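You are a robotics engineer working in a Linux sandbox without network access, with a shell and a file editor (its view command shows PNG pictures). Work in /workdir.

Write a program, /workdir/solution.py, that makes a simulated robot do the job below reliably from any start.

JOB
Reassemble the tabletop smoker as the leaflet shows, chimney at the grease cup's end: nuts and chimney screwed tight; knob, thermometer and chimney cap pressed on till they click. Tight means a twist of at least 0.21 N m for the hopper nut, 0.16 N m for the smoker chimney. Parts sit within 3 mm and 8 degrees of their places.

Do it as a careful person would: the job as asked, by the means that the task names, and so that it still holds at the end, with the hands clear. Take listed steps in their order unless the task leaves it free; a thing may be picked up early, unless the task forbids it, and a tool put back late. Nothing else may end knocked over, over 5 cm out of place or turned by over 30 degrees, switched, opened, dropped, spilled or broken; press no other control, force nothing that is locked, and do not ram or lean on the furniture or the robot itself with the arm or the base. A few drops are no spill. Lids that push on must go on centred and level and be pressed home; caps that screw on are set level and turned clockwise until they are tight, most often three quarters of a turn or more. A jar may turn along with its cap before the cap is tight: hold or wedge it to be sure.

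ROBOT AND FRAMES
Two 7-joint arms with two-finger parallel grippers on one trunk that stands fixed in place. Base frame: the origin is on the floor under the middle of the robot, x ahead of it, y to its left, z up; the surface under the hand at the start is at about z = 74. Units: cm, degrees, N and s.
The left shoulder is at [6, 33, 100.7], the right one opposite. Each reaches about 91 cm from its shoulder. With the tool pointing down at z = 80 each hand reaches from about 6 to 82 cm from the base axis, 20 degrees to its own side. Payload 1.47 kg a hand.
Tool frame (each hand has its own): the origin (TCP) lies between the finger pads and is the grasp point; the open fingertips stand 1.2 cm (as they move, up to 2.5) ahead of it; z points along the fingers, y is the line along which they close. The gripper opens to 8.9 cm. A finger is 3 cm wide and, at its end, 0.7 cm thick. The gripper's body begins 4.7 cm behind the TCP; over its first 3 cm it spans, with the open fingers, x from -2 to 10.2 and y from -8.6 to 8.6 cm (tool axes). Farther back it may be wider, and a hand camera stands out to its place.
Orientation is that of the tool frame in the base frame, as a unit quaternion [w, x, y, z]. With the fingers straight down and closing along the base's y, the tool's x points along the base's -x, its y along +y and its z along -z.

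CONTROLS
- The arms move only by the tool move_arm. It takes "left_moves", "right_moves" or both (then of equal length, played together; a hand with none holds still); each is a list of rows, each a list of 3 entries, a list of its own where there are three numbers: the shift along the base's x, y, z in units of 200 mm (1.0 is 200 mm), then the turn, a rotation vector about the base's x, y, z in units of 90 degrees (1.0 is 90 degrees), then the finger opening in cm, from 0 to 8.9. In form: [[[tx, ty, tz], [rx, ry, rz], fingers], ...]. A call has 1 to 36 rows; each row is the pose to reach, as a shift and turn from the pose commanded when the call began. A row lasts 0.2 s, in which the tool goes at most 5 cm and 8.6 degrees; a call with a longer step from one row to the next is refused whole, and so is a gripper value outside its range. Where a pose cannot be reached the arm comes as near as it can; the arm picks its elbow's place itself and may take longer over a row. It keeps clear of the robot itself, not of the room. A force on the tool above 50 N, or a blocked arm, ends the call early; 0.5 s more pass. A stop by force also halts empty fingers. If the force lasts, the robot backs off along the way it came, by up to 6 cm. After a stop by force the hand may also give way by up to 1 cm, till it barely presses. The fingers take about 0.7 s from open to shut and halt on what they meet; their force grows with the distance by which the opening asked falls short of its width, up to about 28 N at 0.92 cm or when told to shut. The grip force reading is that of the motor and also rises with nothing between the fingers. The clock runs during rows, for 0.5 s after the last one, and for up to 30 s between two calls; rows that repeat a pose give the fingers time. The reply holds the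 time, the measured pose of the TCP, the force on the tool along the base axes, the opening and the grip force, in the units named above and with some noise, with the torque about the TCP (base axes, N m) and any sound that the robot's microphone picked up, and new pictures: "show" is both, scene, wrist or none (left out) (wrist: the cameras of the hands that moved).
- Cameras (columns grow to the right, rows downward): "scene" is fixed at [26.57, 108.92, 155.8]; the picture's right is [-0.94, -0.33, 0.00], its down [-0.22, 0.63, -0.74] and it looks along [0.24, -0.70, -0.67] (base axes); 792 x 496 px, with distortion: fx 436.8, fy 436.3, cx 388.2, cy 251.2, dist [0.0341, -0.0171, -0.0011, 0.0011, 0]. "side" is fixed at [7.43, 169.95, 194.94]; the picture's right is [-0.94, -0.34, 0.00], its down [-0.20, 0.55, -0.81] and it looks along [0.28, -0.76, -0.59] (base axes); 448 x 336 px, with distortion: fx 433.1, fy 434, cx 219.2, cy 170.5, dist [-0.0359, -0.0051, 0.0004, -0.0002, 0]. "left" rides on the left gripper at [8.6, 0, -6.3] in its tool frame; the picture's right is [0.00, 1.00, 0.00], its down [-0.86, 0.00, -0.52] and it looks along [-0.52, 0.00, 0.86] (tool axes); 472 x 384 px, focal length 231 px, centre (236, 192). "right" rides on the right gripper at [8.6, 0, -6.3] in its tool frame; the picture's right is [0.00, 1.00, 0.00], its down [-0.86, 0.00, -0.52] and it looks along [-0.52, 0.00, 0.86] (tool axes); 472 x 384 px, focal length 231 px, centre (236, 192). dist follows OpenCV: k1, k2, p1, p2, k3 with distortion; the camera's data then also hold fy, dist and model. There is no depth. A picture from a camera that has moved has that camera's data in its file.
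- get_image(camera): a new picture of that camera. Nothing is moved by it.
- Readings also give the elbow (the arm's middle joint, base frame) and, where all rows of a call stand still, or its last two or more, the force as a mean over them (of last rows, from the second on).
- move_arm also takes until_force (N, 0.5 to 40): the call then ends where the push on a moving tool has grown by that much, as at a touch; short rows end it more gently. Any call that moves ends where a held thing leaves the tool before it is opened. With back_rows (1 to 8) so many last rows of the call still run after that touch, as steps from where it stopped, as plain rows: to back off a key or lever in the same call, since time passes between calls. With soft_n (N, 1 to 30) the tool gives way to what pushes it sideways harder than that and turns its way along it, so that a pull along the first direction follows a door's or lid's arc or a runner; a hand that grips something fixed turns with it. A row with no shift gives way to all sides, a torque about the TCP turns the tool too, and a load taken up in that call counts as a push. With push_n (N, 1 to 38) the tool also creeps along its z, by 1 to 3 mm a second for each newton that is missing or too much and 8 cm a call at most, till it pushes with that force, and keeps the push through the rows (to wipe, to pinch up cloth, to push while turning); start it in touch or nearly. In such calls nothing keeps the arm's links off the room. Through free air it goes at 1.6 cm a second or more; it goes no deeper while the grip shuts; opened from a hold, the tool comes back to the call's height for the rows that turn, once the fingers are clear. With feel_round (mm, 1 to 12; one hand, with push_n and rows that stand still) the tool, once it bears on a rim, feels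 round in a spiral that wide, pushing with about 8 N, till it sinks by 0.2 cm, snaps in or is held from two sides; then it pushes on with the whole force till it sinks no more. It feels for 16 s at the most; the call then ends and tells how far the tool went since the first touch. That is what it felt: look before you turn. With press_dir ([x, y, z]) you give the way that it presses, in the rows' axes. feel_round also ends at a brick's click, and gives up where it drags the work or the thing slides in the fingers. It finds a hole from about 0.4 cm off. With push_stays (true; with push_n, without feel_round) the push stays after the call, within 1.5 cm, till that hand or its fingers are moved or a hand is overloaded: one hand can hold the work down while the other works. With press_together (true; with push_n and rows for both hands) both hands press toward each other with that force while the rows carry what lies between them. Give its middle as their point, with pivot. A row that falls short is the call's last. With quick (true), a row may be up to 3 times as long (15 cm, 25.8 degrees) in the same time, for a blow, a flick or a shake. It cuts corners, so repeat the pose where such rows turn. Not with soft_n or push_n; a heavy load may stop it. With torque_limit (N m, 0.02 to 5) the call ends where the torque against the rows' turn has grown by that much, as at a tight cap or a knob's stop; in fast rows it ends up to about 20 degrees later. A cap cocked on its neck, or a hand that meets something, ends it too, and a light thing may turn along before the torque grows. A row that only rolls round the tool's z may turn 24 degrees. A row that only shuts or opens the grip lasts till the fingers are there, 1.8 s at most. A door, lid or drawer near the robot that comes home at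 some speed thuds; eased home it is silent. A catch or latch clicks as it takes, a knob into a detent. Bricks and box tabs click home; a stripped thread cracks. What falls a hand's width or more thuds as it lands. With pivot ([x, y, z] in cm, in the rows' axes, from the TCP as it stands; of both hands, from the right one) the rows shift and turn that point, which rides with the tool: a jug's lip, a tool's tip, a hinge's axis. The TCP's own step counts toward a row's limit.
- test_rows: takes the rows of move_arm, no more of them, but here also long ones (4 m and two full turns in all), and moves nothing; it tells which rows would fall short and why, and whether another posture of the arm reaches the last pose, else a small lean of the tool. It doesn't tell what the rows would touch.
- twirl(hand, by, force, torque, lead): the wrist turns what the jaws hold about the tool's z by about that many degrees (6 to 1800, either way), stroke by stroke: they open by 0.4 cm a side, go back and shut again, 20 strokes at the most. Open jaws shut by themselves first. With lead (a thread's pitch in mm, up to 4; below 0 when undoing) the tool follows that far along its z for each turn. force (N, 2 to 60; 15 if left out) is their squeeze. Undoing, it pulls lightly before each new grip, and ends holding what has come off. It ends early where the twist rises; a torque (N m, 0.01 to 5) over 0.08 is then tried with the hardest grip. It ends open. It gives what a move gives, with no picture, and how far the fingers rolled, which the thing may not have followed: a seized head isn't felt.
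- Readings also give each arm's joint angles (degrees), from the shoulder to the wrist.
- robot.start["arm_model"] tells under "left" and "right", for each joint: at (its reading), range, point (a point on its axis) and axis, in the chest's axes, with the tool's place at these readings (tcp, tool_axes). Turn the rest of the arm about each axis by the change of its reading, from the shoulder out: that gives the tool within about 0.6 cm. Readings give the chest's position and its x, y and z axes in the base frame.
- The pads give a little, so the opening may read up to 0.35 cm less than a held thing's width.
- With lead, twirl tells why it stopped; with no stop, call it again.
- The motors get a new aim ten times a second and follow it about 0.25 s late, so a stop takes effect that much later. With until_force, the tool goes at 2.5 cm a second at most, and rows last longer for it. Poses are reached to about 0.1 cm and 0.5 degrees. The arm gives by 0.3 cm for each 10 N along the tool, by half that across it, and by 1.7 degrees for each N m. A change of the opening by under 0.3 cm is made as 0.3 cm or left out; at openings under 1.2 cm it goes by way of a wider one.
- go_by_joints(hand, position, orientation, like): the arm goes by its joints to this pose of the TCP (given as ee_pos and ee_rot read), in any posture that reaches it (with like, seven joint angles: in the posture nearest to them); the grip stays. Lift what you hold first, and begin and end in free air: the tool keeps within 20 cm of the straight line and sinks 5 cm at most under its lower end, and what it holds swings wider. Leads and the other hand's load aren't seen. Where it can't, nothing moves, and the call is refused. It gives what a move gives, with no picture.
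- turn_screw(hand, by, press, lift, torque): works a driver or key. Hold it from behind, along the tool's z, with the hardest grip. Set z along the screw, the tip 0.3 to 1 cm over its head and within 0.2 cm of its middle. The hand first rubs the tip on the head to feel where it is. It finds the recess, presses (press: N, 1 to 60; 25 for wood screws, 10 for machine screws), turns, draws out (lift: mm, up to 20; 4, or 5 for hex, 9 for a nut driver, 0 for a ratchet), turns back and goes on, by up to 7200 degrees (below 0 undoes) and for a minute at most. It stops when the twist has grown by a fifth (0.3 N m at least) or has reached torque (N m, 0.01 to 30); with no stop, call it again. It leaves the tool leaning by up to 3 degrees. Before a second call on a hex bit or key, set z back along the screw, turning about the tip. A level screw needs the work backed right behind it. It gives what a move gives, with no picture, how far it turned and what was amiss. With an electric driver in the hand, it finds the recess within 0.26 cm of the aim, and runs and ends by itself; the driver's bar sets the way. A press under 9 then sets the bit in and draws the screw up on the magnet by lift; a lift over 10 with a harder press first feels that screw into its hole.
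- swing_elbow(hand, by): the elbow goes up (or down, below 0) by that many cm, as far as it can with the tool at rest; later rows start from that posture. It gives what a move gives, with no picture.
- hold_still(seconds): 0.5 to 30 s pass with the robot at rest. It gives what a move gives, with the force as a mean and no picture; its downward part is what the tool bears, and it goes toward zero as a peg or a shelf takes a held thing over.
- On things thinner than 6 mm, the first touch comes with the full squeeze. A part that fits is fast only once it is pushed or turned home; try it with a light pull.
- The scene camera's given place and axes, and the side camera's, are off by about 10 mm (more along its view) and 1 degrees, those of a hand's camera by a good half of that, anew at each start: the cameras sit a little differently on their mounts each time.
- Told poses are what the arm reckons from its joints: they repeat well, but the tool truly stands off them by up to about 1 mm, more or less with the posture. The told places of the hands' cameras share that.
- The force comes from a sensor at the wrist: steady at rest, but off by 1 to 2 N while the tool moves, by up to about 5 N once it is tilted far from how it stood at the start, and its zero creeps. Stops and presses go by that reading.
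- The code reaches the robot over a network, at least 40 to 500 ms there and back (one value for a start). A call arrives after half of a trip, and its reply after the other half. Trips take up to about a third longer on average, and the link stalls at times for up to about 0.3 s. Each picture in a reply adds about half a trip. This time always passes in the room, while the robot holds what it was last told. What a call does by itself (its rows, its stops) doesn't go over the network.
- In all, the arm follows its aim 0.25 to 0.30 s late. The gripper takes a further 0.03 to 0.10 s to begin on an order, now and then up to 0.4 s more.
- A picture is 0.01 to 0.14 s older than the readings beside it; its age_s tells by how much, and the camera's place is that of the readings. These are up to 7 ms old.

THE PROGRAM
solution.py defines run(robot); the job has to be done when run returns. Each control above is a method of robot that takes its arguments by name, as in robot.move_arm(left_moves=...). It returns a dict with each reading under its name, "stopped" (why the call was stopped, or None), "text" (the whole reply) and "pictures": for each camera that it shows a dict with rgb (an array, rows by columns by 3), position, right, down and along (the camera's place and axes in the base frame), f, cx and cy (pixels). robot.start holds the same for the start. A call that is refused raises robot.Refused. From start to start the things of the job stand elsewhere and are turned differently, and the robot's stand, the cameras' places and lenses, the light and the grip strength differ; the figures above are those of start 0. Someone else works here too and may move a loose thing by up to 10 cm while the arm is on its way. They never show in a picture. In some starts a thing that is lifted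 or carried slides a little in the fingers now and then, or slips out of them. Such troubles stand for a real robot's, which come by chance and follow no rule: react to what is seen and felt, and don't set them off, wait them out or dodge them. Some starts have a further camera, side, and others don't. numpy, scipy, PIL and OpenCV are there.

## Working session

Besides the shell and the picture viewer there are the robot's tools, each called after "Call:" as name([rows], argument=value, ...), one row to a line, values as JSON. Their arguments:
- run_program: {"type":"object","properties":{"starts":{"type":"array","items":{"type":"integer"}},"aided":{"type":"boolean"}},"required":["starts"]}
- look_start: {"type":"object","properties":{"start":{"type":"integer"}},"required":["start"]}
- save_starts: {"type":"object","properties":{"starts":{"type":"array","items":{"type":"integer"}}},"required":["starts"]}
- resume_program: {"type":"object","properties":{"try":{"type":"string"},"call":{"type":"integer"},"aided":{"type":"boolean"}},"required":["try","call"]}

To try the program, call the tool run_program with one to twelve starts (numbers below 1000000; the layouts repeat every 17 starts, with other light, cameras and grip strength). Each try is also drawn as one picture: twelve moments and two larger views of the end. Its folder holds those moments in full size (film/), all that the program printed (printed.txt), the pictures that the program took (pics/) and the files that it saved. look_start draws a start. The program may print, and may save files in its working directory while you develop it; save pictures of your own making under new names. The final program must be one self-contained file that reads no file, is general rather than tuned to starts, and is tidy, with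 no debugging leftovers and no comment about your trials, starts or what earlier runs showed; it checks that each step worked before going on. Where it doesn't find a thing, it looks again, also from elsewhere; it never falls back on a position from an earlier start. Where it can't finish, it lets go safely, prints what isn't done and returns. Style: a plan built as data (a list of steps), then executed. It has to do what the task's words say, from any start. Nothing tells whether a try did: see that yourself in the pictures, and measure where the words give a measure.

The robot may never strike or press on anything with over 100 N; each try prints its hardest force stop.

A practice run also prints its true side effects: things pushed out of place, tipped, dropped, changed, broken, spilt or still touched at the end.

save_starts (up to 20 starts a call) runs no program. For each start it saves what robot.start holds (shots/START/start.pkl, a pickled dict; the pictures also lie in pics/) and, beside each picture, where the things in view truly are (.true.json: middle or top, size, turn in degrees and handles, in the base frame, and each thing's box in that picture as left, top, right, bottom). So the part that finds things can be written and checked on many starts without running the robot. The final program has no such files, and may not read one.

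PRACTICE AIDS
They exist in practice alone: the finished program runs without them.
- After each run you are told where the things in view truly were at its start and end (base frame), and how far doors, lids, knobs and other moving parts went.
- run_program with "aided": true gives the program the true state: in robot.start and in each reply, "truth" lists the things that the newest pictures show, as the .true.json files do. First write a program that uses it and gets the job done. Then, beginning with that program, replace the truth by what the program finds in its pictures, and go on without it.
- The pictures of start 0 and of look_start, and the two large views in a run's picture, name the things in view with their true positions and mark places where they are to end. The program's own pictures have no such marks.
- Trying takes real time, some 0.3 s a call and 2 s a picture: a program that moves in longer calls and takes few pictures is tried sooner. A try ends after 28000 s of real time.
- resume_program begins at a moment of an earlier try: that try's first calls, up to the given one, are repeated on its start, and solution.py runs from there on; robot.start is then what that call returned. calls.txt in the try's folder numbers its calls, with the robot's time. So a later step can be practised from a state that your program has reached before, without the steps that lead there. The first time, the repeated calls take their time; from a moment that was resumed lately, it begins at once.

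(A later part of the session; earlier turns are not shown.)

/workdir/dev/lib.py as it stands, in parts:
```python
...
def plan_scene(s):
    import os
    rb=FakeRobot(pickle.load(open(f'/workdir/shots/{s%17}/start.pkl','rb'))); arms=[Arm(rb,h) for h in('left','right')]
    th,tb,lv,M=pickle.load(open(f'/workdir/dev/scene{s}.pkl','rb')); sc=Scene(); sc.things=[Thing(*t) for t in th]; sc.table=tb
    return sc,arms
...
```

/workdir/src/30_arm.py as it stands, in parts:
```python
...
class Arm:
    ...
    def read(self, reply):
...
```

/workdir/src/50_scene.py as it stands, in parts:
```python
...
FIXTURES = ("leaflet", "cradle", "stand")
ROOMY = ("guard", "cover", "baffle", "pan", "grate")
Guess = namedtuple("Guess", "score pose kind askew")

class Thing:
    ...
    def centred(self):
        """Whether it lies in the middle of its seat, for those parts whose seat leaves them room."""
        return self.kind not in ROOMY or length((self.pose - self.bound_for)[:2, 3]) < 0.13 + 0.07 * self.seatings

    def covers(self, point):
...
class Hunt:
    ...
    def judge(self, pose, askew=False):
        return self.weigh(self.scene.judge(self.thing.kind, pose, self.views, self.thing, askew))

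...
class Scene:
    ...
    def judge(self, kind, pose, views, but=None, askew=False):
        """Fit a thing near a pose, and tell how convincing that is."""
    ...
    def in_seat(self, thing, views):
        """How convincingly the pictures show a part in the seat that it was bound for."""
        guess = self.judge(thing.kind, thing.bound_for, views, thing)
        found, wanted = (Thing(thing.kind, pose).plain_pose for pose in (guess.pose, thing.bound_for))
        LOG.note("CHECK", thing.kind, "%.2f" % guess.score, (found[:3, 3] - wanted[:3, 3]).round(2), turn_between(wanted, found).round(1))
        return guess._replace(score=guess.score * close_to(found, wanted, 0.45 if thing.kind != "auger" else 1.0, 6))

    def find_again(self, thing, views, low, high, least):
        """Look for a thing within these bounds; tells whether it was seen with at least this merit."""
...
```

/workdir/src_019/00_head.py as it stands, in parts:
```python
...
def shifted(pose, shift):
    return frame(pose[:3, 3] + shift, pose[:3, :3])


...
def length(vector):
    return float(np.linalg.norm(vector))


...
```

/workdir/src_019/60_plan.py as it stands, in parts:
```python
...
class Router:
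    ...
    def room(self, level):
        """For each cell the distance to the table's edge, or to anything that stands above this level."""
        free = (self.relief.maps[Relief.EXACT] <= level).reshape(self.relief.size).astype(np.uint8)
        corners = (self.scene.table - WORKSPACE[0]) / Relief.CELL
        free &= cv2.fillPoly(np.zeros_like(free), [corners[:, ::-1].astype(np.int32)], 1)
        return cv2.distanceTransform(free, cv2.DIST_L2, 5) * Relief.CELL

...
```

```bash
cd /workdir && cat src/20_models.py
```

```text
# ---------------------------------------------------------------- the smoker and its parts
# The smoker's frame lies on the table under the middle of the firebox, x toward the deck.
# A part's frame lies under the middle of its foot.

WOOD, STEEL, DARK, RED, YELLOW, BLUE, WHITE = range(7)
SIGNS = (1, -1)
ON_SIDE = frame([0, 0, 0], turn([0, 90, 0]))


def smoker_base():
    skins = fence(DARK, 26.62, 18.62, 0.36, 2.28, 13.44, 1.17) + block(DARK, 26.5, 18.5, 2.3, 2.9, radius=1.17)
    for k in SIGNS:
        skins += block(STEEL, 24.7, 0.75, 11.3, 11.6, at(0, k * 8.575))
        skins += block(STEEL, 1.1, 12, 9.2, 9.5, at(k * 12.4))
        skins += block(STEEL, 13.14, 0.34, 2.9, 3.6, at(0, k * 5.4))
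        skins += block(DARK, 18.4, 7.67, 2.3, 6.85, at(22.55, k * 6.89))
        skins += lathe(STEEL, [(0.68, 6.85), (0.68, 13.9), (0.4, 13.9), (0.4, 16), (0.25, 16.2), (0, 16.2)],
                       at(19.5, k * 9.2), 16)
        skins += block(STEEL, 0.6, 1.55, 4, 5.4, at(19.5 + k * 4.5))
        for j in SIGNS:
            skins += block(STEEL, 0.34, 1.4, 2.9, 3.6, at(j * 6.4, k * 4.54))
            skins += block(STEEL, 0.6, 0.45, 4, 6.65, at(19.5 + k * 4.5, j))
    skins += block(DARK, 1.09, 6.1, 2.3, 6.85, at(13.9)) + block(DARK, 7.19, 6.1, 2.3, 6.85, at(28.15))
    skins += block(DARK, 10.1, 6.1, 2.3, 4, at(19.5))
    skins += lathe(DARK, [(3.15, 2.9), (3.15, 3.5), (2.9, 3.5), (2.9, 2.9)]) + block(DARK, 9.7, 2.05, 2.9, 3.3, at(8.15))
    skins += fence(STEEL, 5.45, 5.85, 0.25, 6.85, 7.95, 0.5, at(28.3))
    skins += fence(STEEL, 6.42, 2.8, 0.25, 6.85, 8.17, 0.5, at(28.3, 8.2))
    skins += rod(STEEL, 0.27, 6.85, 8.05, at(28.3, -7.3))
    return skins + lathe(DARK, [(0, 2.37), (2.7, 2.37), (2.7, 4.55), (2.4, 4.55), (2.4, 2.7), (0, 2.7)], at(-16.8))


def beaker(radius, height, wall):
    inner = radius - wall
    return lathe(STEEL, [(0, 0), (radius - 0.15, 0), (radius, 0.15), (radius, height), (inner, height), (inner, wall), (0, wall)])


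def grille(colour, width, depth, high, rim, bar, pitch, fin):
    skins = fence(colour, width, depth, rim, 0, high, 0.68) + block(colour, bar, fin, high, 2.4)
    return skins + sum((block(colour, bar, depth - 2 * rim, 0, high, at(k * pitch)) for k in range(-3, 4)), [])


def auger():
    section = [(0.28, 0.11), (1.24, 0.11), (1.24, -0.11), (0.28, -0.11)]
    flight = [[r * heading(z * 200) + (z + dz) * UP for r, dz in section] for z in np.linspace(-3.65, 3.65, 57)]
    return rod(STEEL, 0.32, -4.93, 4.93, ON_SIDE) + loft(STEEL, flight, ON_SIDE)


def hopper():
    skins = loft(RED, [outline(0, 7.7, 6.0, 0.7), outline(0, 8.3, 6.6, 1), outline(4.05, 11.02, 9, 1.9),
                       outline(9, 11.02, 9, 1.9), outline(9, 10.38, 8.4, 1.6), outline(6.07, 10.38, 8.4, 1.6),
                       outline(6.07, 9.14, 7.25, 0.96), outline(4.05, 9.14, 7.25, 0.96)])
    for k in SIGNS:
        skins += block(RED, 3.18, 6.3, 6.57, 7.04, at(0, k * 7.65))
        skins += lathe(RED, [(0.5, 7.04), (0.49, 7.06), (0.48, 7.04)], at(0, k * 9.2), 16)
    return skins


def hood():
    skins = loft(RED, capped([outline(0.5, 26.56, 18.56), outline(3.48, 26.56, 18.56), outline(6.68, 26.56, 11.63)]))
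    skins += lathe(STEEL, [(2.28, 6.68), (2.28, 7.95), (1.85, 7.95), (1.85, 6.68)], at(9.2, -1.2))
    skins += lathe(STEEL, [(0.92, 6.68), (0.92, 7.08), (0.28, 7.08), (0.28, 6.68)], at(-8.8, 1.2))
    arch = [(3.5, 6.68), (3.5, 9), (3.2, 9.7), (2.5, 10)]
    return skins + pipe(DARK, 0.66, [(-x, z) for x, z in arch] + arch[::-1])


def hand(gap, margin=0.0):
    """The fingers and the front of the gripper's body, in the tool's frame."""
    tip = fingertip(gap) + margin
    skins = block(DARK, 7, 15, -8, -5.4 + margin, at(-0.7))
    for k in SIGNS:
        def section(z, width, inner, outer):
            return outline(z, width + 2 * margin, outer - inner + 2 * margin) + [0, k * (gap + inner + outer) / 2, 0]
        skins += loft(DARK, capped([section(tip - 3.9 - margin, 3.2, 0, 1.1), section(tip, 3.1, 0, 0.7)]))
        skins += loft(DARK, capped([section(tip - 7.5, 3, 0.5, 4.1), section(tip - 4.9, 3, 0.4, 3.6),
                                    section(tip - 3.9 - margin, 3, 0.3, 2.2)]))
    return skins


def fingertip(gap):
    """How far the fingertips stand ahead of the TCP."""
    return np.sqrt(5.5 ** 2 - (gap / 2 - 0.894) ** 2) - 3.004


SHAPES = {
    "smoker": smoker_base(),
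    "cradle": block(BLUE, 10.4, 3.2, 0, 0.4) + block(BLUE, 14.8, 2.2, 0, 0.25)
    + sum((block(BLUE, 0.5, 1.8, 0.4, 1.6, at(k * 4.4)) for k in SIGNS), [])
    + sum((block(BLUE, 0.5, 0.4, 1.6, 2.4, at(k * 4.4, j * 0.7)) for k in SIGNS for j in SIGNS), []),
    "leaflet": block(STEEL, 18.5, 42, 0, 0.3, at(9.25))
    + block(STEEL, 35, 42, -0.2, 0, frame(0.3 * UP, turn([0, -60, 0])) @ at(17.5)),
    "stand": block(BLUE, 6, 4.4, 0, 2.6) + block(BLUE, 10.4, 2.2, 0, 0.25),
    "knob": lathe(STEEL, [(0, 1.1), (0.33, 1.1), (0.33, 0), (1.48, 0), (1.48, 1.5), (1.29, 1.75), (0, 1.75)]),
    "fan": cushion(DARK, 5.55, 1.96, 0, 5.55, 0.15) + rod(STEEL, 0.95, -1, 1, at(z=2.78, yaw=90) @ ON_SIDE),
    "motor": block(STEEL, 4.62, 5.02, 0, 1.76) + block(DARK, 3.95, 2.32, 1.76, 4.35)
    + cushion(YELLOW, 2.18, 3.75, 2.2, 4.52, 0.3),
    "auger": auger(),
    "hopper": hopper(),
    "nut": lathe(YELLOW, [(0.43, 0), (1, 0), (1, 0.36), (1.46, 0.36), (1.46, 1.41), (0.43, 1.41), (0.43, 0)]),
    "guard": grille(STEEL, 9.46, 7.45, 0.3, 0.52, 0.35, 1.18, 3.2),
    "cover": block(RED, 11.2, 9.2, 0.5, 0.69, radius=1.96)
    + lathe(DARK, [(0.52, 0.69), (0.52, 1.78), (1.19, 1.78), (1.19, 2.78), (0, 2.78)]),
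    "cup": beaker(2.2, 4.76, 0.2),
    "pot": beaker(2.8, 3.6, 0.2),
    "plate": lathe(DARK, [(0, 0), (2.43, 0), (2.43, 0.32), (0.5, 0.32), (0.5, 3.9), (0, 3.9)]),
    "baffle": block(STEEL, 11.94, 9.92, 4.66, 4.83) + block(STEEL, 3.96, 0.23, 4.83, 6.17)
    + sum((block(STEEL, 11.94, 0.2, 0, 4.66, at(0, k * 4.86)) for k in SIGNS), []),
    "pan": loft(STEEL, capped([outline(z, 25.27, 15.6, 0.82) for z in (0, 0.88)] + [outline(z, 24.73, 15.06, 0.55) for z in (0.88, 0.32)]))
    + block(STEEL, 5.94, 0.25, 0.32, 1.76),
    "grate": grille(DARK, 12.6, 17.5, 0.45, 0.55, 0.4, 1.57, 3.4),
    "hood": hood(),
    "thermometer": lathe(STEEL, [(0, 0), (0.23, 0), (0.23, 2.45), (0.75, 2.45), (0.75, 2.8), (2.0, 2.8), (2.1, 3.6), (1.92, 3.88)])
    + lathe(WHITE, [(2.1, 3.59), (1.92, 3.88), (0, 3.88)]),
    "chimney": lathe(STEEL, [(1.5, 0), (1.8, 0), (1.8, 6.55), (1.5, 6.55), (1.5, 0)])
    + lathe(STEEL, [(0, 6.5), (0.6, 6.5), (0.6, 7.2), (0.29, 7.2), (0.29, 8.46), (0, 8.46)], sides=16),
    "cap": lathe(DARK, [(0, 0), (2.61, 0), (2.61, 0.12), (1, 1.2), (1, 2.36), (0, 2.36)]),
}
SOLIDS = {kind: Solid(skins) for kind, skins in SHAPES.items()}
# What to look for in a plan of the table. Of the auger often just the shaft stands out.
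PATTERNS = {kind: [solid] for kind, solid in SOLIDS.items()}
PATTERNS["auger"].append(Solid(SHAPES["auger"][:1]))


def resting(solid, pose):
    """The pose, shifted so that the solid's middle is over the origin and its lowest point at height 0."""
    return shifted(pose, -np.r_[carry(pose, solid.middle)[:2], carry(pose, solid.vertices)[:, 2].min()])


def toppled(kind, angle, yaw=0):
    """A part tipped over by this angle, and the 360 degrees after which it looks the same."""
    return resting(SOLIDS[kind], frame([0, 0, 0], turn([0, angle, 0])) @ at(yaw=yaw)), 360


def tipping_angle(solid):
    """Let go at a smaller tilt than this, a solid falls back on its foot."""
    heights = solid.vertices[:, 2] - solid.vertices[:, 2].min()
    return np.degrees(np.arctan2(np.abs(solid.vertices[heights < 0.05, :2]).max(0).min(), solid.probes[:, 2].mean()))


# How each thing may rest on the table, and after how many degrees of yaw it looks the same (0: always).
UPRIGHT = np.eye(4)
ROUND = ("knob", "nut", "cup", "pot", "plate", "thermometer", "chimney", "cap")
RESTS = {kind: [(UPRIGHT, 0 if kind in ROUND else 180)] for kind in SHAPES}
RESTS.update({kind: [(UPRIGHT, 360)] for kind in ("smoker", "hood")})
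RESTS["leaflet"] = [(at(yaw=-40), 80)]
RESTS["chimney"].append(toppled("chimney", 90))
RESTS["auger"] = [(at(z=height), 180) for height in (1.3, 1.65, 2.0)]
# Further ways in which a part may lie after a fall.
FALLEN = {kind: [toppled(kind, 90)] for kind in ("cup", "pot", "knob", "nut")}
FALLEN.update({
    "thermometer": [toppled("thermometer", 57), (toppled("thermometer", 180)[0], 0)],
    "cap": [toppled("cap", 126), (toppled("cap", 180)[0], 0)],
    "plate": [toppled("plate", 118)],
    "fan": [toppled("fan", 90, 90)],
    "motor": [toppled("motor", 97), toppled("motor", 104, 90), toppled("motor", 180)],
    "guard": [toppled("guard", 155)],
    "baffle": [toppled("baffle", 90), toppled("baffle", 90, 90)],
    "hopper": [toppled("hopper", 41, 90), toppled("hopper", 90)]})
# Turns after which a part looks much the same.
ALIKE = {kind: frame(height * UP, turn([0, 180, 0]))
         for kind, height in (("chimney", 6.55), ("cup", 4.76), ("pot", 3.6), ("knob", 1.75), ("nut", 1.41))}
ALIKE.update(hood=at(yaw=180), auger=frame([0, 0, 0], turn([180, 0, 0])))
```

```bash
cd /workdir && cat src/40_see.py
```

```text
# ---------------------------------------------------------------- pictures

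def colour_classes(tones):
    """How much each pixel looks like each colour; tones are log RGB relative to the table's wood."""
    light = (tones[..., 0] + tones[..., 1] + tones[..., 2]) / 3
    warm = (tones[..., 0] - tones[..., 2]) / 0.36
    reddish = tones[..., 0] - tones[..., 1] - 0.11 * warm
    wood = ramp(np.abs(warm), 0.45, 0.2) * ramp(np.abs(reddish), 0.1, 0.05) * ramp(light, -0.85, -0.55)
    red, blue = ramp(reddish, 0.06, 0.16), ramp(warm, -1.6, -2.2)
    grey = ramp(warm, -0.2, -0.5) * (1 - blue) * (1 - red)
    dark = np.maximum(ramp(light, -0.25, -0.6) * (1 - red) * (1 - blue), grey * ramp(light, 0.1, -0.25))
    return np.stack([np.maximum(wood, blue), grey * ramp(light, -1.2, -0.7), dark, red,
                     ramp(warm, 0.4, 0.9) * (1 - red), blue, grey * ramp(light, -0.1, 0.15)], -1)


def sample(image, pixels, kind=cv2.INTER_LINEAR):
    """The image's values at an array of pixel positions."""
    flat = np.clip(pixels.reshape(len(pixels), -1, 2), -9, 999).astype(np.float32)
    values = cv2.remap(image, flat, None, kind, borderMode=cv2.BORDER_REPLICATE)
    return values.reshape(pixels.shape[:-1] + image.shape[2:])


class View:
    """A wrist camera's picture, with the camera's place."""

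    def __init__(self, arm):
        picture = arm.reply["pictures"][arm.side]
        axes = Rotation.from_matrix(np.array([picture[k] for k in ("right", "down", "along")]).T).as_matrix()
        self.arm, self.tool, self.gap, self.rgb = arm, arm.pose, arm.gap, picture["rgb"]
        self.told = frame(picture["position"], axes)
        self.focal, self.centre = picture["f"], np.array([picture["cx"], picture["cy"]]) - 0.5
        self.update()

    def update(self):
        """Apply the arm's present idea of the camera's mount."""
        self.pose = self.told @ self.arm.mount
        self.eye, self.back = self.pose[:3, 3], inverse(self.pose)
        self.clear = np.zeros(self.rgb.shape[:2], np.uint8)
        self.clear[3:-3, 3:-3] = 1
        for _, rings in hand(self.gap, 0.12):
            corners = self.pixels(carry(self.tool, rings.reshape(-1, 3)))
            cv2.fillConvexPoly(self.clear, cv2.convexHull(np.clip(corners, -3000, 3000).astype(np.int32)), 0)

    def pixels(self, points):
        local = carry(self.back, points)
        return local[..., :2] / np.maximum(local[..., 2:], 0.5) * self.focal + self.centre

    def shows(self, points, blockers=()):
        """Which points are in the picture, behind neither the fingers nor one of the (solid, pose) blockers."""
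        seen = sample(self.clear, self.pixels(points), cv2.INTER_NEAREST) > 0
        rays = unit(points - self.eye)
        for solid, pose in blockers if seen.any() else ():
            middle = carry(pose, solid.middle) - self.eye
            near = seen & (middle @ middle - (rays @ middle) ** 2 < solid.bound ** 2)
            if near.any():
                back = inverse(pose)
                seen[near] = ~solid.hides(carry(back, self.eye), carry(back, points[near]))
        return seen

    def traces(self, points, along):
        """Where points on an outline lie in the picture, and the outline's direction there."""
        pixels = self.pixels(points)
        return pixels, unit(self.pixels(points + 0.05 * along) - pixels)

    def tones(self):
        return cv2.LUT(self.rgb, np.log(np.arange(256.0) + 4).astype(np.float32)) - self.arm.wood

    def flat(self, image, corner, cell, size):
        """The image drawn onto a level grid with rows along x and columns along y."""
        lens = np.array([[self.focal, 0, self.centre[0]], [0, self.focal, self.centre[1]], [0, 0, 1]])
        grid = np.array([[0, cell, corner[0]], [cell, 0, corner[1]], [0, 0, corner[2]], [0, 0, 1]])
        flags = cv2.INTER_LINEAR | cv2.WARP_INVERSE_MAP
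        return cv2.warpPerspective(image, lens @ self.back[:3] @ grid, size[::-1], flags=flags)


def wood_tone(views):
    """Log RGB of the table's wood as one camera sees it."""
    tones = np.concatenate([np.log(cv2.blur(view.rgb, (3, 3))[view.clear > 0][::11] + 4.0) for view in views])
    hues, middle = tones[:, [0, 2]] - tones[:, 1:2], np.array([0.11, -0.25])
    for width in (0.12, 0.08, 0.05):
        wooden = (np.linalg.norm(hues - middle, axis=1) < width) & (tones[:, 1] > np.percentile(tones[:, 1], 35))
        middle = np.median(hues[wooden], 0)
    return (np.median(tones[wooden, 1]) + np.array([middle[0], 0, middle[1]])).astype(np.float32)


def mount_from_features(views):
    """The camera's offset on its mount that makes the rays to matched features meet."""
    finder, rays, marks, pairs = cv2.SIFT_create(contrastThreshold=0.015), [], [], []
    for view in views:
        grey = (255 * (cv2.cvtColor(view.rgb, cv2.COLOR_RGB2GRAY) / 255) ** 0.7).astype(np.uint8)
        spots, found = finder.detectAndCompute(grey, cv2.erode(view.clear, np.ones((15, 15))))
        spots = (np.array([spot.pt for spot in spots]).reshape(-1, 2) - 0.25 - view.centre) / view.focal
        rays.append(np.c_[spots, np.ones(len(spots))])
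        marks.append(np.sqrt(found / found.sum(1, keepdims=True)) if len(spots) > 2 else None)
    for i, j in itertools.combinations([k for k, found in enumerate(marks) if found is not None], 2):
        distance = np.sqrt(np.maximum(2 - 2 * marks[i] @ marks[j].T, 0))
        best, ranked = distance.argmin(1), np.sort(distance, 1)
        good = (ranked[:, 0] < 0.75 * ranked[:, 1]) & (distance.argmin(0)[best] == np.arange(len(best)))
        pairs += [(i, j, rays[i][k], rays[j][best[k]]) for k in np.flatnonzero(good)]
    first, second, rays_a, rays_b = map(np.array, zip(*pairs))
    told = np.array([view.told for view in views])

    def meeting(change):
        poses = told @ nudged(np.eye(4), change)
        a, b, base = poses[first, :3, :3], poses[second, :3, :3], poses[second, :3, 3] - poses[first, :3, 3]
        ray_a, ray_b = np.einsum("nij,nj->ni", a, rays_a), np.einsum("nij,nj->ni", b, rays_b)
        line_a = np.einsum("nji,nj->ni", a, np.cross(base, ray_b))
        line_b = np.einsum("nji,nj->ni", b, np.cross(base, ray_a))
        miss = (rays_a * line_a).sum(1) / np.linalg.norm(np.c_[line_a[:, :2], line_b[:, :2]], axis=1)
        normal = np.cross(ray_a, ray_b)
        depth = (np.cross(base, ray_b) * normal).sum(1) / (normal * normal).sum(1)
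        return miss * views[0].focal, poses[first, 2, 3] + depth * ray_a[:, 2], depth

    change = np.zeros(6)
    miss, height, depth = meeting(change)
    sound = (np.abs(miss) < 16) & (depth > 5) & (np.abs(height - TABLE - 12) < 18)
    for scale in (4, 2, 1, 0.5):
        change = least_squares(lambda c: np.r_[meeting(c)[0][sound], 0.7 * c], change, loss="cauchy", f_scale=scale).x
    return nudged(np.eye(4), change)


# ---------------------------------------------------------------- fitting a solid to edges

def outline_in(view, solid, pose, blockers):
    """The points of a solid's outline that a picture shows, and the outline's direction there."""
    if view.shows(carry(pose, solid.probes)).any():
        spacing = length(carry(pose, solid.middle) - view.eye) / 130 * max(1, solid.radius / 5) ** 0.7
        points, along = solid.outline_points(carry(inverse(pose), view.eye), spacing)
        if len(points):
            seen = view.shows(carry(pose, points), blockers)
            return carry(pose, points[seen]), along[seen] @ pose[:3, :3].T
    return np.zeros((0, 3)), np.zeros((0, 3))


def pad_edges(view):
    """Points on the edges of the finger pads that stand out against the table, and the edges' direction."""
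    corner = np.array([-1.5, view.gap / 2 + 0.025, fingertip(view.gap) - 0.05])
    along = np.repeat([[1, 0, 0], [0, 0, -1]], 12, 0)
    points = corner + along * np.tile(np.linspace(0.4, 2.6, 12), 2)[:, None]
    return carry(view.tool, np.r_[points, points * [1, -1, 1]]), np.r_[along, along] @ view.tool[:3, :3].T


def edge_profiles(view, points, along, origin, reach):
    """For points on an outline: the contrast across it in half pixels, and the pixels per shift and turn."""
    steps = np.arange(-reach - 1, reach + 1.01, 0.5)
    if not len(points):
        return np.zeros((0, len(steps) - 2)), np.zeros((0, 6))
    pixels, tangent = view.traces(points, along)
    normal = tangent[:, ::-1] * [-1, 1]
    strips = pixels[:, None, None] + steps[:, None, None] * normal[:, None, None]
    strips = strips + np.array([[-1], [0], [1]]) * tangent[:, None, None]
    profile = (sample(view.rgb, strips, cv2.INTER_CUBIC) / np.float32(255)).mean(2) ** 0.8
    profile += 1.5 * (profile - profile.mean(2, keepdims=True))
    rates = np.stack([((view.pixels(points + 0.01 * axis) - pixels) * normal).sum(1) / 0.01 for axis in np.eye(3)], 1)
    return (np.linalg.norm(profile[:, 2:] - profile[:, :-2], axis=2),
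            np.c_[rates, np.radians(np.cross(points - origin, rates))])


def solid_profiles(views, solid, pose, reach, blockers):
    each = [edge_profiles(view, *outline_in(view, solid, pose, blockers), pose[:3, 3], reach) for view in views]
    return tuple(map(np.concatenate, zip(*each)))


def nearest_edges(contrast, rates):
    """For each profile: the pixels to the likeliest edge and its weight; the rates pass through."""
    before, middle, after = contrast[:, :-2], contrast[:, 1:-1], contrast[:, 2:]
    reach = (middle.shape[1] + 1) / 4
    steps = np.arange(middle.shape[1]) / 2 - reach + 0.5
    appeal = np.sqrt(middle) * (middle >= after) * (middle > before) * np.exp(-0.5 * (steps / (0.6 * reach)) ** 2)
    best = np.arange(len(rates)), appeal.argmax(1)
    before, middle, after = before[best], middle[best], after[best]
    misses = steps[best[1]] + 0.25 * (before - after) / np.minimum(before - 2 * middle + after, -1e-6)
    weights = (appeal[best] > 0) * middle ** 2 / (middle ** 2 + 0.05 ** 2)
    return misses * (weights > 0), weights, rates


def lock_on(solid, pose, views, freedom, blockers, reach):
    """Of many trial steps, in units of the expected spread, the one that puts the outline on the most contrast."""
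    contrast, rates = solid_profiles(views, solid, pose, reach, blockers)
    best = np.zeros(freedom.shape[1])
    if len(rates) < 10:
        return best
    contrast, rates = thinned(350, contrast / (contrast + 0.1), (2 * rates @ freedom).astype(np.float32))
    contrast[:, [0, -1]] = contrast.mean()
    starts = np.arange(len(rates)) * contrast.shape[1]
    dice = np.random.default_rng(0).standard_normal((1500, len(best))).astype(np.float32)

    def worth(trials):
        places = np.clip(trials.astype(np.float32) @ rates.T + (2 * reach + 1.5), 0, contrast.shape[1] - 1)
        return contrast.ravel()[places.astype(np.int32) + starts].mean(1) - 0.003 * (trials ** 2).sum(1)

    trials = dice
    for width in (0.3, 0.1):
        leaders = trials[np.argsort(worth(trials))[-8:]]
        trials = np.r_[leaders, (leaders + width * dice[:400].reshape(50, 8, -1)).reshape(400, -1)]
    return trials[worth(trials).argmax()].astype(float)


def robust_step(rates, misses, weights, reach, so_far):
    """Least squares that discounts stray edges; the unknowns are in units of their expected spread."""
    step = np.zeros(rates.shape[1])
    for _ in range(5):
        trust = weights / (1 + ((misses - rates @ step) / (0.3 * reach)) ** 2) / reach ** 2
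        step = np.linalg.solve(rates.T @ (rates * trust[:, None]) + np.eye(len(step)), rates.T @ (trust * misses) - so_far)
    return step


def spread(shift=(0, 0, 0), turns=(0, 0, 0), axes=np.eye(3), lever=(0, 0, 0)):
    """The expected shifts and turns of a pose, as columns; the lever leads from the turns' pivot to its origin."""
    sizes, modes = np.r_[shift, turns], np.kron(np.eye(2), axes)
    modes[:3, 3:] = np.radians(np.cross(axes.T, lever)).T
    return (modes * sizes)[:, sizes > 0]


def snap(solid, pose, views, freedom, blockers, so_far):
    """From a first step on, draw the solid's outline to the nearest edges; gives the share that has one, and the pose."""
    pose = nudged(pose, freedom @ so_far)
    for reach in (3, 2, 1.5):
        misses, weights, rates = nearest_edges(*solid_profiles(views, solid, pose, reach, blockers))
        step = robust_step(rates @ freedom, misses, weights, reach, so_far)
        pose, so_far = nudged(pose, freedom @ step), so_far + step
    left = misses - rates @ freedom @ step
    return float((weights * np.exp(-0.5 * (left / 0.6) ** 2)).sum() / (len(left) + 8)), pose


def fit(solid, pose, views, freedom, blockers=(), search=14):
    """The pose that lays the solid's outline on the pictures' edges, and the share of the outline that has an edge."""
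    firsts = [np.zeros(freedom.shape[1])] + ([lock_on(solid, pose, views, freedom, blockers, search)] if search else [])
    return max((snap(solid, pose, views, freedom, blockers, first) for first in firsts), key=score_of)[::-1]


# ---------------------------------------------------------------- searching the table

RANKS = 40


class Chart:
    """Several pictures merged into plans of the table at any height: colours and the direction of edges."""

    def __init__(self, views, low, high, cell):
        self.low, self.cell, self.layers, self.views = np.array(low, float), cell, {}, views
        self.size = tuple(int(n) for n in np.ceil((np.array(high) - low) / cell))
        self.free = np.ones(self.size, bool)

    def layer(self, height):
        if height not in self.layers:
            total, weight = np.zeros(self.size + (9,), np.float32), np.full(self.size, 0.05, np.float32)
            for view in self.views:
                above = view.eye[2] - height
                centre = (view.eye[:2] - self.low) / self.cell
                low = np.clip(centre - 1.3 * above / self.cell, 0, self.size).astype(int)
                high = np.clip(centre + 1.3 * above / self.cell, 0, self.size).astype(int)
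                if min(high - low) < 3:
                    continue
                grid = [*(self.low + low * self.cell), height], self.cell, tuple((high - low).tolist())
                tones = view.flat(cv2.GaussianBlur(view.tones(), (0, 0), 0.4 * self.cell * view.focal / above), *grid)
                x, y = (np.arange(low[k], high[k], dtype=np.float32) - np.float32(centre[k]) for k in (0, 1))
                steep = 1 / (1 + (x[:, None] ** 2 + y ** 2) * np.float32(self.cell / above) ** 2) ** 3
                steep *= cv2.erode(view.flat(view.clear, *grid), np.ones((3, 3)))
                dx, dy = (cv2.Sobel(tones, cv2.CV_32F, k, 1 - k, scale=0.25) for k in (0, 1))
                xx, yy, xy = (np.einsum("ijk,ijk->ij", a, b) for a, b in ((dx, dx), (dy, dy), (dx, dy)))
                edges = np.stack([xx - yy, 2 * xy], -1) / (xx + yy + 0.06)[..., None]
                part = slice(low[0], high[0]), slice(low[1], high[1])
                total[part] += steep[..., None] * np.concatenate([colour_classes(tones), edges], -1)
                weight[part] += steep
            total /= weight[..., None]
            total[~self.free] = 0.6 * np.eye(9)[WOOD]
            self.layers[height] = (total * 127).astype(np.int8).transpose(2, 0, 1).copy()
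        return self.layers[height]

    def tally(self, points, channels, factors):
        """For each cell the weighted sum of the layers at these points, taken from that cell."""
        total = np.zeros(self.size, np.float32)
        rows, columns = self.size
        for (x, y, z), channel, factor in zip(points, channels, factors):
            i, j = int(round(x / self.cell)), int(round(y / self.cell))
            if abs(i) < rows and abs(j) < columns:
                layer = self.layer(TABLE + round((z - TABLE) / (2.5 * self.cell)) * 2.5 * self.cell)[channel]
                total[max(-i, 0):rows - i, max(-j, 0):columns - j] += (
                    np.float32(factor / 127) * layer[max(i, 0):rows + i, max(j, 0):columns + j])
        return total

    def places(self):
        return self.low + self.cell * np.stack(np.indices(self.size), -1)

    def inside(self, polygon):
        """Which cells lie in a polygon."""
        corners = np.round((np.asarray(polygon)[:, :2] - self.low) / self.cell)[:, ::-1].astype(np.int32)
        return cv2.fillPoly(np.zeros(self.size, np.uint8), [corners], 1) > 0

    def candidates(self, solid, rest, period, where):
        """The likeliest (score, pose) pairs, in the given cells, of a solid that rests in the given way."""
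        (edges, along), (skin, colours), ground = plan_marks(solid, rest)
        extent, found = np.linalg.norm(edges[:, :2], axis=1).max(), []
        apart = np.ones((5 + 2 * int(min(extent, 5) / 3 / self.cell),) * 2)
        headings = np.arange(0, period, np.degrees(1.6 * self.cell / extent)) if period else [0]
        for sector in np.array_split(headings, 6 if period == 360 else 1):
            best, yaws = np.full(self.size, -9, np.float32), np.zeros(self.size)
            for yaw in sector:
                pose = at(0, 0, TABLE, yaw)
                twice = np.radians(2 * yaw) + 2 * np.arctan2(along[:, 1], along[:, 0])
                score = 0.25 + self.tally(carry(pose, np.r_[edges, edges]), np.repeat([7, 8], len(edges)),
                                          -np.r_[np.cos(twice), np.sin(twice)] / len(edges))
                score *= 0.1 + self.tally(carry(pose, skin), colours, np.full(len(skin), 1 / len(skin)))
                score *= 0.4 + self.tally(carry(pose, ground), [WOOD] * len(ground), np.full(len(ground), 1 / len(ground)))
                yaws[score > best], best = yaw, np.maximum(best, score)
            peaks = np.argwhere(where & (best == cv2.dilate(best * where, apart)))
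            for i, j in peaks[np.argsort(-best[tuple(peaks.T)])[:RANKS]]:
                found.append((float(best[i, j]), at(*(self.low + self.cell * np.array([i, j])), TABLE, yaws[i, j]) @ rest))
        return sorted(found, key=score_of, reverse=True)[:RANKS]


def score_of(guess):
    return guess[0]


def thinned(count, *arrays):
    keep = np.unique((np.arange(count) * 0.618034 % 1 * len(arrays[0])).astype(int))
    return [array[keep] for array in arrays]


def footprint(solid, pose):
    return cv2.convexHull(carry(pose, solid.vertices)[:, :2].astype(np.float32))[:, 0]


def plan_marks(solid, rest):
    """What a solid at rest shows from above: points on its edges, on its skin and on the table around it."""
    eye = carry(inverse(rest), 400 * UP)
    edges, along = solid.outline_points(eye, solid.radius / 25)
    skin, colours = solid.surface_points(300)
    seen = ~solid.hides(eye, skin, 0.02)
    rim = footprint(solid, rest) @ np.eye(2, 3)
    ground = np.concatenate([np.linspace(a, b, 1 + int(length(b - a) / 0.4), False) for a, b in zip(rim, np.roll(rim, 1, 0))])
    low, seen = edges[:, 2] < 14, seen & (skin[:, 2] < 14)
    return (thinned(70, carry(rest, edges[low]), along[low] @ rest[:3, :3].T), thinned(24, carry(rest, skin[seen]), colours[seen]),
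            thinned(20, ground + unit(ground - ground.mean(0)) * (0.8 + solid.radius / 15))[0])


def colour_match(solid, pose, views, blockers=()):
    """How well the pictures show the solid's colours at this pose."""
    skin, colours = solid.surface_points(120)
    matches = [np.zeros(3)]
    for view in views:
        seen = view.shows(carry(pose, skin), blockers) & ~solid.hides(carry(inverse(pose), view.eye), skin, 0.02)
        if seen.any():
            tones = np.log(sample(view.rgb, view.pixels(carry(pose, skin[seen]))) + 4.0) - view.arm.wood
            classes = colour_classes(tones)
            classes[:, STEEL] = np.maximum(classes[:, STEEL], 0.5 * classes[:, [WOOD, DARK]].max(1))
            matches.append(classes[np.arange(len(tones)), colours[seen]])
    return float(np.concatenate(matches).mean())


def best_views(views, solid, pose, count, blockers=(), least=0.4):
    """The pictures that show most of a solid, from near by and from above."""
    points = carry(pose, solid.probes)
    worth = [view.shows(points, blockers).mean() * (view.eye[2] - pose[2, 3]) / length(view.eye - pose[:3, 3]) ** 2
             for view in views]
    return [views[k] for k in np.argsort(worth)[::-1][:count] if worth[k] > least * max(worth)]


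def camera_rates(view, pose, rates):
    """From the pixels per shift and turn of a solid: those per shift and turn of the camera, in its own axes."""
    turning = rates[:, 3:] + np.radians(np.cross(pose[:3, 3] - view.eye, rates[:, :3]))
    return -np.c_[rates[:, :3] @ view.pose[:3, :3], turning @ view.pose[:3, :3]]
```

```bash
cd /workdir && export OMP_NUM_THREADS=1 OPENBLAS_NUM_THREADS=1 && python - <<'E'
from tools.ed import *
sub('50_scene.py','''ROOMY = ("guard", "cover", "baffle", "pan", "grate")
''','''# Parts whose seats leave them room, and how far off the middle they may lie.
ROOMY = {"guard": 0.09, "cover": 0.09, "baffle": 0.13, "pan": 0.13, "grate": 0.13}
''')
sub('50_scene.py','''        """Whether it lies in the middle of its seat, for those parts whose seat leaves them room."""
        return self.kind not in ROOMY or length((self.pose - self.bound_for)[:2, 3]) < 0.13 + 0.07 * self.seatings
''','''        """Whether it lies in the middle of its seat; each time that it is put there, a little more is allowed."""
        return length((self.pose - self.bound_for)[:2, 3]) < ROOMY.get(self.kind, np.inf) + 0.07 * self.seatings
''')
sub('50_scene.py','''        """How convincingly the pictures show a part in the seat that it was bound for."""
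        guess = self.judge(thing.kind, thing.bound_for, views, thing)
''','''        """How convincingly the pictures show a part in the seat that it was bound for.
        Along its bars, where the pictures tell little, a grate is held by the firebox's walls."""
        guess = self.judge(thing.kind, thing.bound_for, views, thing)
        if thing.kind == "grate":
            bars = thing.bound_for[:3, 1]
            guess = guess._replace(pose=shifted(guess.pose, bars * (bars @ (thing.bound_for - guess.pose)[:3, 3])))
''')
E
cat dev/plan.py; cat dev/fall.py | head -50
```

```text
from dev.lib import *
import sys
def do(s):
    sc,arms=plan_scene(s); out=[]; t=time.time()
    job=Job.__new__(Job); job.scene=sc; job.arms=arms; parts=job.assign()
    for th in job.clear_way(parts):
        m=Router(sc,arms,th).aside(); out.append('FWD %s %s%.0f(%.0f)->%s'%(th.kind,m.arm.side[0],length(lean_of(th.plain_pose@m.grip)),m.cost,m.goal[:2,3])); th.pose=m.goal
    for step,th in zip(PLAN,parts):
        kind=step.kind; host=sc.all(step.host)[0]
        goals=[host.pose@step.seat@at(yaw=a) for a in range(0,360,20 if kind in ROUND else RESTS[kind][0][1])]; txt=kind+':'; worst=0
        for hop in range(4):
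            try:
                if th.lost: raise Trouble
                m=Router(sc,arms,th).route(goals,step.rise); worst=max(worst,m.cost)
                if np.isinf(m.cost): raise Trouble
                t0=length(lean_of(th.plain_pose@m.grip))
                th.holder,th.pinch,th.grip=m.arm,m.pinch,m.grip
                m=Router(sc,arms,th).route(goals,step.rise); th.holder=None
            except Trouble: txt+='FAIL'; th.pose=goals[0]; th.holder=None; break
            t1=length(lean_of(m.goal@m.grip)); txt+='%s%s(%.0f)'%(m.arm.side[0],'%.0f'%t0+('/%.0f'%t1 if abs(t1-t0)>3 else '') if t0>1 else '',worst); th.pose=m.goal
            if any(m.goal is g for g in goals): break
        try:
            if step.click: a,tl=Router(sc,arms,th).poke(); txt+='P%s%.0f'%(a.side[0],length(lean_of(tl))) if length(lean_of(tl))>11 else ''
            if step.thread: a,tl,sp=Router(sc,arms,th).stroke(); txt+='S%s%.0f~%d'%(a.side[0],length(lean_of(tl)),sp) if sp<150 else ''
        except Trouble: txt+='NOFASTEN'
        if len(txt)>len(kind)+7 or worst>5 or 'FAIL' in txt: out.append(txt)
    print(s,'%.0fs'%(time.time()-t),' '.join(out),flush=True)
for s in sys.argv[1:]: do(int(s))
from dev.lib import *
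import sys
from scipy.spatial import ConvexHull
def settle(kind,pose):
    S=SOLIDS[kind]; com=S.dust.mean(0); V=S.vertices-com; R=pose[:3,:3].copy()
    h=lambda R:-(V@R[2]).min()
    for st in (2,.5):
        for _ in range(300):
            c=[turn(st*heading(a))@R for a in range(0,360,20)]; b=min(c,key=h)
            if h(b)>h(R)-(2e-3*st if kind in ROUND else 1e-6): break
            R=b
    p=frame([0,0,0],R); return at(*carry(pose,S.middle)[:2],TABLE)@resting(S,p)
def do(s,kinds):
    rng=np.random.default_rng(s)
    sc,arms=plan_scene(s); job=Job.__new__(Job); job.scene=sc; job.arms=arms; parts=job.assign(); sm=sc.all('smoker')[0].pose[:2,3]
    for step,th in zip(PLAN,parts):
        kind=step.kind; host=sc.all(step.host)[0]
        goals=[host.pose@step.seat@at(yaw=a) for a in range(0,360,20 if kind in ROUND else RESTS[kind][0][1])]
        rests=[r for r,_ in FALLEN.get(kind,[])]+([resting(th.solid,ALIKE[kind])] if kind in('cup','pot','knob','nut','chimney') else [])
        for rest in rests if not kinds or kind in kinds else []:
            rel=Relief(sc.blockers(th))
            for _ in range(999):
                xy=sm+rng.uniform([-22,-42],[18,30]); p=at(*xy,TABLE,rng.uniform(0,360))@rest
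                if rel.maps[1][rel.cells(carry(p,th.solid.dust[::20]))].max()<=TABLE: break
            th.pose=p; txt='%d %s %.0f at %s:'%(s,kind,tilt_of(p),(xy-sm).round()); t=time.time()
            for hop in range(6):
                m=Router(sc,arms,th).route(goals,step.rise)
                if np.isinf(m.cost):
                    c,a,tl,sh=Router(sc,arms,th).sweep()
                    if np.isinf(c): txt+=' FAIL-take'; pickle.dump(([(t.kind,t.pose) for t in sc.things],sc.things.index(th),sc.table),open('v/fail_%d_%s.pkl'%(s,kind),'wb')); break
                    txt+=' SWEEP%s%.0f%s'%(a.side[0],length(lean_of(tl)),sh[:2].round()); th.pose=shifted(th.pose,sh-.7*unit(sh)); continue
                t0=length(lean_of(th.plain_pose@m.grip)); c=m.cost
                th.holder,th.pinch,th.grip=m.arm,m.pinch,m.grip
                m=Router(sc,arms,th).route(goals,step.rise); th.holder=None
                if np.isinf(m.cost): txt+=' FAIL-put'; break
                txt+=' %s%.0f/%.0f(%.0f)'%(m.arm.side[0],t0,length(lean_of(m.goal@m.grip)),c)
                if any(m.goal is g for g in goals): break
                th.pose=settle(kind,m.goal); txt+='>%.0f>%.0f'%(tilt_of(m.goal),tilt_of(th.pose))
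            else: txt+=' FAIL-loop'
            print(txt,'%.0fs'%(time.time()-t),flush=True)
        th.pose=goals[0]
for s in sys.argv[1].split(','): do(int(s),sys.argv[2:])
```

```bash
cd /workdir && export OMP_NUM_THREADS=1 OPENBLAS_NUM_THREADS=1 && grep -n "def plan_scene" -A14 dev/lib.py; (python -m dev.plan 51 52 53 54 55 58 59 61 63 > /tmp/p1.txt 2>&1 &  python -m dev.plan 64 66 67 73 74 77 79 70 78 > /tmp/p2.txt 2>&1; wait); cat /tmp/p1.txt /tmp/p2.txt
```

```text
83:def plan_scene(s):
84-    import os
85-    rb=FakeRobot(pickle.load(open(f'/workdir/shots/{s%17}/start.pkl','rb'))); arms=[Arm(rb,h) for h in('left','right')]
86-    th,tb,lv,M=pickle.load(open(f'/workdir/dev/scene{s}.pkl','rb')); sc=Scene(); sc.things=[Thing(*t) for t in th]; sc.table=tb
87-    return sc,arms
88-def mkviews(arms,raw):
89-    out=[]
90-    for h,tool,gap,told,f,c,png in raw:
91-        v=View.__new__(View); v.arm=arms[h]; v.tool=tool; v.gap=gap; v.told=told; v.focal=f; v.centre=c; v.rgb=cv2.imdecode(png,1); v.update(); out.append(v)
92-    return out
93-_C=[]
94-def case(i):
95-    if not _C: _C.extend(pickle.load(open('/workdir/dev/cases.pkl','rb')))
96-    c=_C[i]; d=c['first']; K=Keep(); K.__dict__.update(c); sc=K.scene=Scene(); sc.table=d['table']; sc.level=d['level']
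97-    for (kd,p,f),(lost,askew,holder) in zip(d['things'],d['flags']): t=Thing(kd,p.copy()); t.seated=f; t.lost=lost; t.askew=askew; sc.things.append(t)
51 12s nut:r14(3)Sr35~100 grate:r35(6) hood:l38(11) thermometer:l20(8) chimney:l50/40(9)l(9)
52 10s grate:r20(6) hood:l20(8) chimney:l60/30(7)l(7)
53 20s FWD thermometer l14(13)->[40. 27.] motor:r(6) auger:r3/8(4) nut:r25(5)Sr35~100 grate:r35(7) grate:r52(8) hood:l58(18) chimney:l60/30(8)l(8) cap:l8(2)Pl14
54 19s FWD thermometer l30(16)->[48. 41.] nut:r20(4)Sr35~110 nut:FAIL grate:r35(6) grate:r46(9) hood:l47(15)l(15) thermometer:l(2)Pl20 chimney:l40/50(8)l(8) cap:l(2)Pl20
55 10s hood:l14(7) chimney:l40/50(9)l(9)
58 10s fan:l20(5) grate:r30(6) hood:l14(7) chimney:l40/50(10)l(10)
59 25s FWD thermometer l2(5)->[34.  7.] grate:r35(6) hood:l20(9) chimney:l60/30(7)l(7)
61 8s grate:r25(6) hood:l11(6) chimney:l60/30(8)l(8)
63 12s FWD thermometer r35(7)->[ 48. -49.] fan:r25(5) nut:r35(6)Sr40~80 grate:r46(7) grate:r46(18)l30(18) hood:l46(16) thermometer:r35(5)Pl20 chimney:l60/30(7)l(7) cap:l14(3)Pl25
64 11s auger:r6/0(4) grate:r25(7) hood:l11(6) chimney:l50/40(9)l(9)
66 10s plate:r35(5) hood:l20(8) chimney:l40/50(8)l(8)
67 18s FWD grate r58(10)->[ 84. -39.] FWD thermometer r30(9)->[48. -1.] nut:r14(3)Sr30~100 grate:r52(8) hood:l31(12) thermometer:r(3)Pr14 chimney:l60/30(7)l(7) cap:l(2)Pl20
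Traceback (most recent call last):
  File "/workdir/dev/plan.py", line 28, in <module>
    for s in sys.argv[1:]: do(int(s))
                           ~~^^^^^^^^
  File "/workdir/dev/plan.py", line 4, in do
    sc,arms=plan_scene(s); out=[]; t=time.time()
            ~~~~~~~~~~^^^
  File "/workdir/dev/lib.py", line 86, in plan_scene
    th,tb,lv,M=pickle.load(open(f'/workdir/dev/scene{s}.pkl','rb')); sc=Scene(); sc.things=[Thing(*t) for t in th]; sc.table=tb
                           ~~~~^^^^^^^^^^^^^^^^^^^^^^^^^^^^^^^^^^^
FileNotFoundError: [Errno 2] No such file or directory: '/workdir/dev/scene73.pkl'
```

```bash
cd /workdir && export OMP_NUM_THREADS=1 OPENBLAS_NUM_THREADS=1 && ls dev/scene*.pkl | tr '\n' ' '; python - <<'E'
from dev.lib import *
sc,arms=plan_scene(54); print([t.kind for t in sc.things].count('nut'))
for s in range(68,80):
    for n,k,d in read(f'/workdir/runs/019_start{s}'):
        if n=='keep' and k=='survey':
            pickle.dump(([(kd,p) for kd,p,f in d['things']],d['table'],d['level'],{h:m for h,(m,w) in d['arms'].items()}),open(f'dev/scene{s}.pkl','wb')); break
E
(python -m dev.plan 68 70 71 73 74 > /tmp/p1.txt 2>&1 &  python -m dev.plan 75 77 79 78 > /tmp/p2.txt 2>&1; wait); cat /tmp/p1.txt /tmp/p2.txt; grep '^#' runs/019_start70/log.txt | awk '/take grate/{p=1} /take hood/{p=0} p' | cut -c3-150 | head -40
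```

```text
dev/scene0.pkl dev/scene1.pkl dev/scene10.pkl dev/scene11.pkl dev/scene12.pkl dev/scene13.pkl dev/scene14.pkl dev/scene15.pkl dev/scene16.pkl dev/scene2.pkl dev/scene3.pkl dev/scene34.pkl dev/scene36.pkl dev/scene37.pkl dev/scene39.pkl dev/scene4.pkl dev/scene40.pkl dev/scene41.pkl dev/scene42.pkl dev/scene45.pkl dev/scene46.pkl dev/scene47.pkl dev/scene49.pkl dev/scene5.pkl dev/scene50.pkl dev/scene51.pkl dev/scene52.pkl dev/scene53.pkl dev/scene54.pkl dev/scene55.pkl dev/scene58.pkl dev/scene59.pkl dev/scene6.pkl dev/scene61.pkl dev/scene63.pkl dev/scene64.pkl dev/scene66.pkl dev/scene67.pkl dev/scene7.pkl dev/scene8.pkl dev/scene9.pkl 1
68 12s nut:r14(4)Sr35~100 grate:r46(7) hood:l38(11) thermometer:l20(8) chimney:l50/40(8)l(8)
70 18s FWD thermometer l14(13)->[40. 27.] motor:r35(6) auger:r9/14(4) nut:r25(5)Sr35~100 grate:r52(10) hood:l58(18) chimney:l60/30(8)l(8) cap:l8(2)Pl14
71 19s FWD thermometer l22(17)->[48. 41.] nut:r20(4)Sr35~110 grate:r35(6) grate:r46(8) hood:l47(15)l(15) thermometer:l(2)Pl20 chimney:l40/50(8)l(8) cap:l(2)Pl20
73 8s grate:r14(5)
74 10s fan:r20(6) hood:l11(7) chimney:l30/60(9)l(9)
75 10s fan:l25(6) grate:r30(6) hood:l14(7) chimney:l40/50(10)l(10)
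77 11s hood:l8(5) chimney:l40/50(8)l(8)
79 22s hood:l21(9) thermometer:l24(11) chimney:l60/30(7)l(7)
78 10s grate:r25(6) hood:l11(6) chimney:l60/30(7)l(7)
take grate right tilt 25 cost 4.4
REFINE grate score 0.76 moved [-0.01 -0.01  0.02] at [ 80.88 -23.55  75.27] tilt 0
gap 0.39 of 0.39 force [-0.45 -0.76  0.99]
SLIDE grate 0 [ 0.    0.02 -0.03] [-0.  -0.1  0. ] 0.80
HOST smoker edges 0.70 [-0.08 -0.07 -0.  ]
SEAT grate short 0.05 [ 0.3 -0.5 -1.1]
HOST smoker edges 0.73 [-0.01  0.13 -0.02]
CHECK grate 0.71 [-0.05 -0.13  0.  ] [ 0.   0.  -0.1]
take grate right tilt 52 cost 9.7
REFINE grate score 0.77 moved [-0.03 -0.03  0.06] at [ 85.05 -42.64  75.32] tilt 0
gap 3.41 of 3.40 force [-1.05 -0.8   1.33]
SHORTFALL right [ 8.9  9.1 -2.6] [ 5. -3. 11.] [  28.9   66.1   10.1   25.4 -150.6  -60.2  123.8]
SHORTFALL right [ 8.8  9.  -2.5] [ 5. -3. 11.] [  29.    66.2   10.    25.4 -150.5  -60.1  123.8]
SHORTFALL right [ 8.8  9.1 -2.5] [ 5. -3. 11.] [  29.    66.5    9.7   24.9 -150.2  -60.4  123.8]
TROUBLE the right arm does not reach that far
SLIDE grate 0 [-0.02 -0.04  0.02] [-0.   0.4 -0. ] 0.78
DOWN grate short 0.11 tilt 52 [ 78. -31.] part tilt 0
take grate right tilt 52 cost 9.7
REFINE grate score 0.78 moved [ 0.05 -0.04  0.02] at [ 78.05 -31.04  75.27] tilt 0
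gap 3.41 of 3.40 force [-0.85 -1.45  0.94]
SHORTFALL right [ 6.4 15.3 -5.1] [ 6. -3. 11.] [  23.8   63.7    4.3   25.4 -143.9  -66.9  119.4]
SHORTFALL right [ 6.4 15.2 -5.1] [ 6. -3. 11.] [  23.7   63.8    4.4   25.4 -143.6  -66.9  119.3]
SHORTFALL right [ 6.4 15.1 -5.1] [ 6. -3. 11.] [  24.    64.2    3.8   24.7 -143.   -66.9  119.4]
TROUBLE the right arm does not reach that far
SLIDE grate 0 [-0.    0.01  0.01] [0.  0.6 0. ] 0.80
DOWN grate short -0.01 tilt 52 [ 78. -31.] part tilt 0
take grate right tilt 52 cost 9.7
REFINE grate score 0.79 moved [-0.04 -0.05  0.04] at [ 77.96 -31.05  75.29] tilt 0
gap 3.41 of 3.40 force [-1.14 -0.23  0.68]
SHORTFALL right [ 6.5 15.3 -5.1] [ 6. -3. 10.] [  21.8   64.3   15.9   24.8 -155.4  -65.9  122. ]
SHORTFALL right [ 6.4 15.2 -5.1] [ 6. -3. 11.] [  22.1   64.7   15.3   24.  -154.9  -66.1  122. ]
SHORTFALL right [ 6.4 15.1 -5.1] [ 6. -3. 11.] [  22.3   64.8   14.9   23.8 -154.6  -66.1  122.1]
TROUBLE the right arm does not reach that far
SLIDE grate 0 [-0.04 -0.04  0.01] [0.  0.4 0. ] 0.79
DOWN grate short 0.04 tilt 52 [ 78. -31.] part tilt 0
take grate right tilt 52 cost 9.7
REFINE grate score 0.79 moved [-0.03 -0.04  0.01] at [ 77.97 -31.04  75.26] tilt 0
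gap 3.41 of 3.40 force [-0.87 -1.16  0.69]
SHORTFALL right [ 6.4 15.4 -5.1] [ 6. -3. 11.] [  21.4   63.9   16.7   25.5 -156.   -65.6  122.1]
SHORTFALL right [ 6.4 15.4 -5.1] [ 6. -3. 11.] [  21.    63.    17.1   27.4 -156.1  -64.8  121.7]
```

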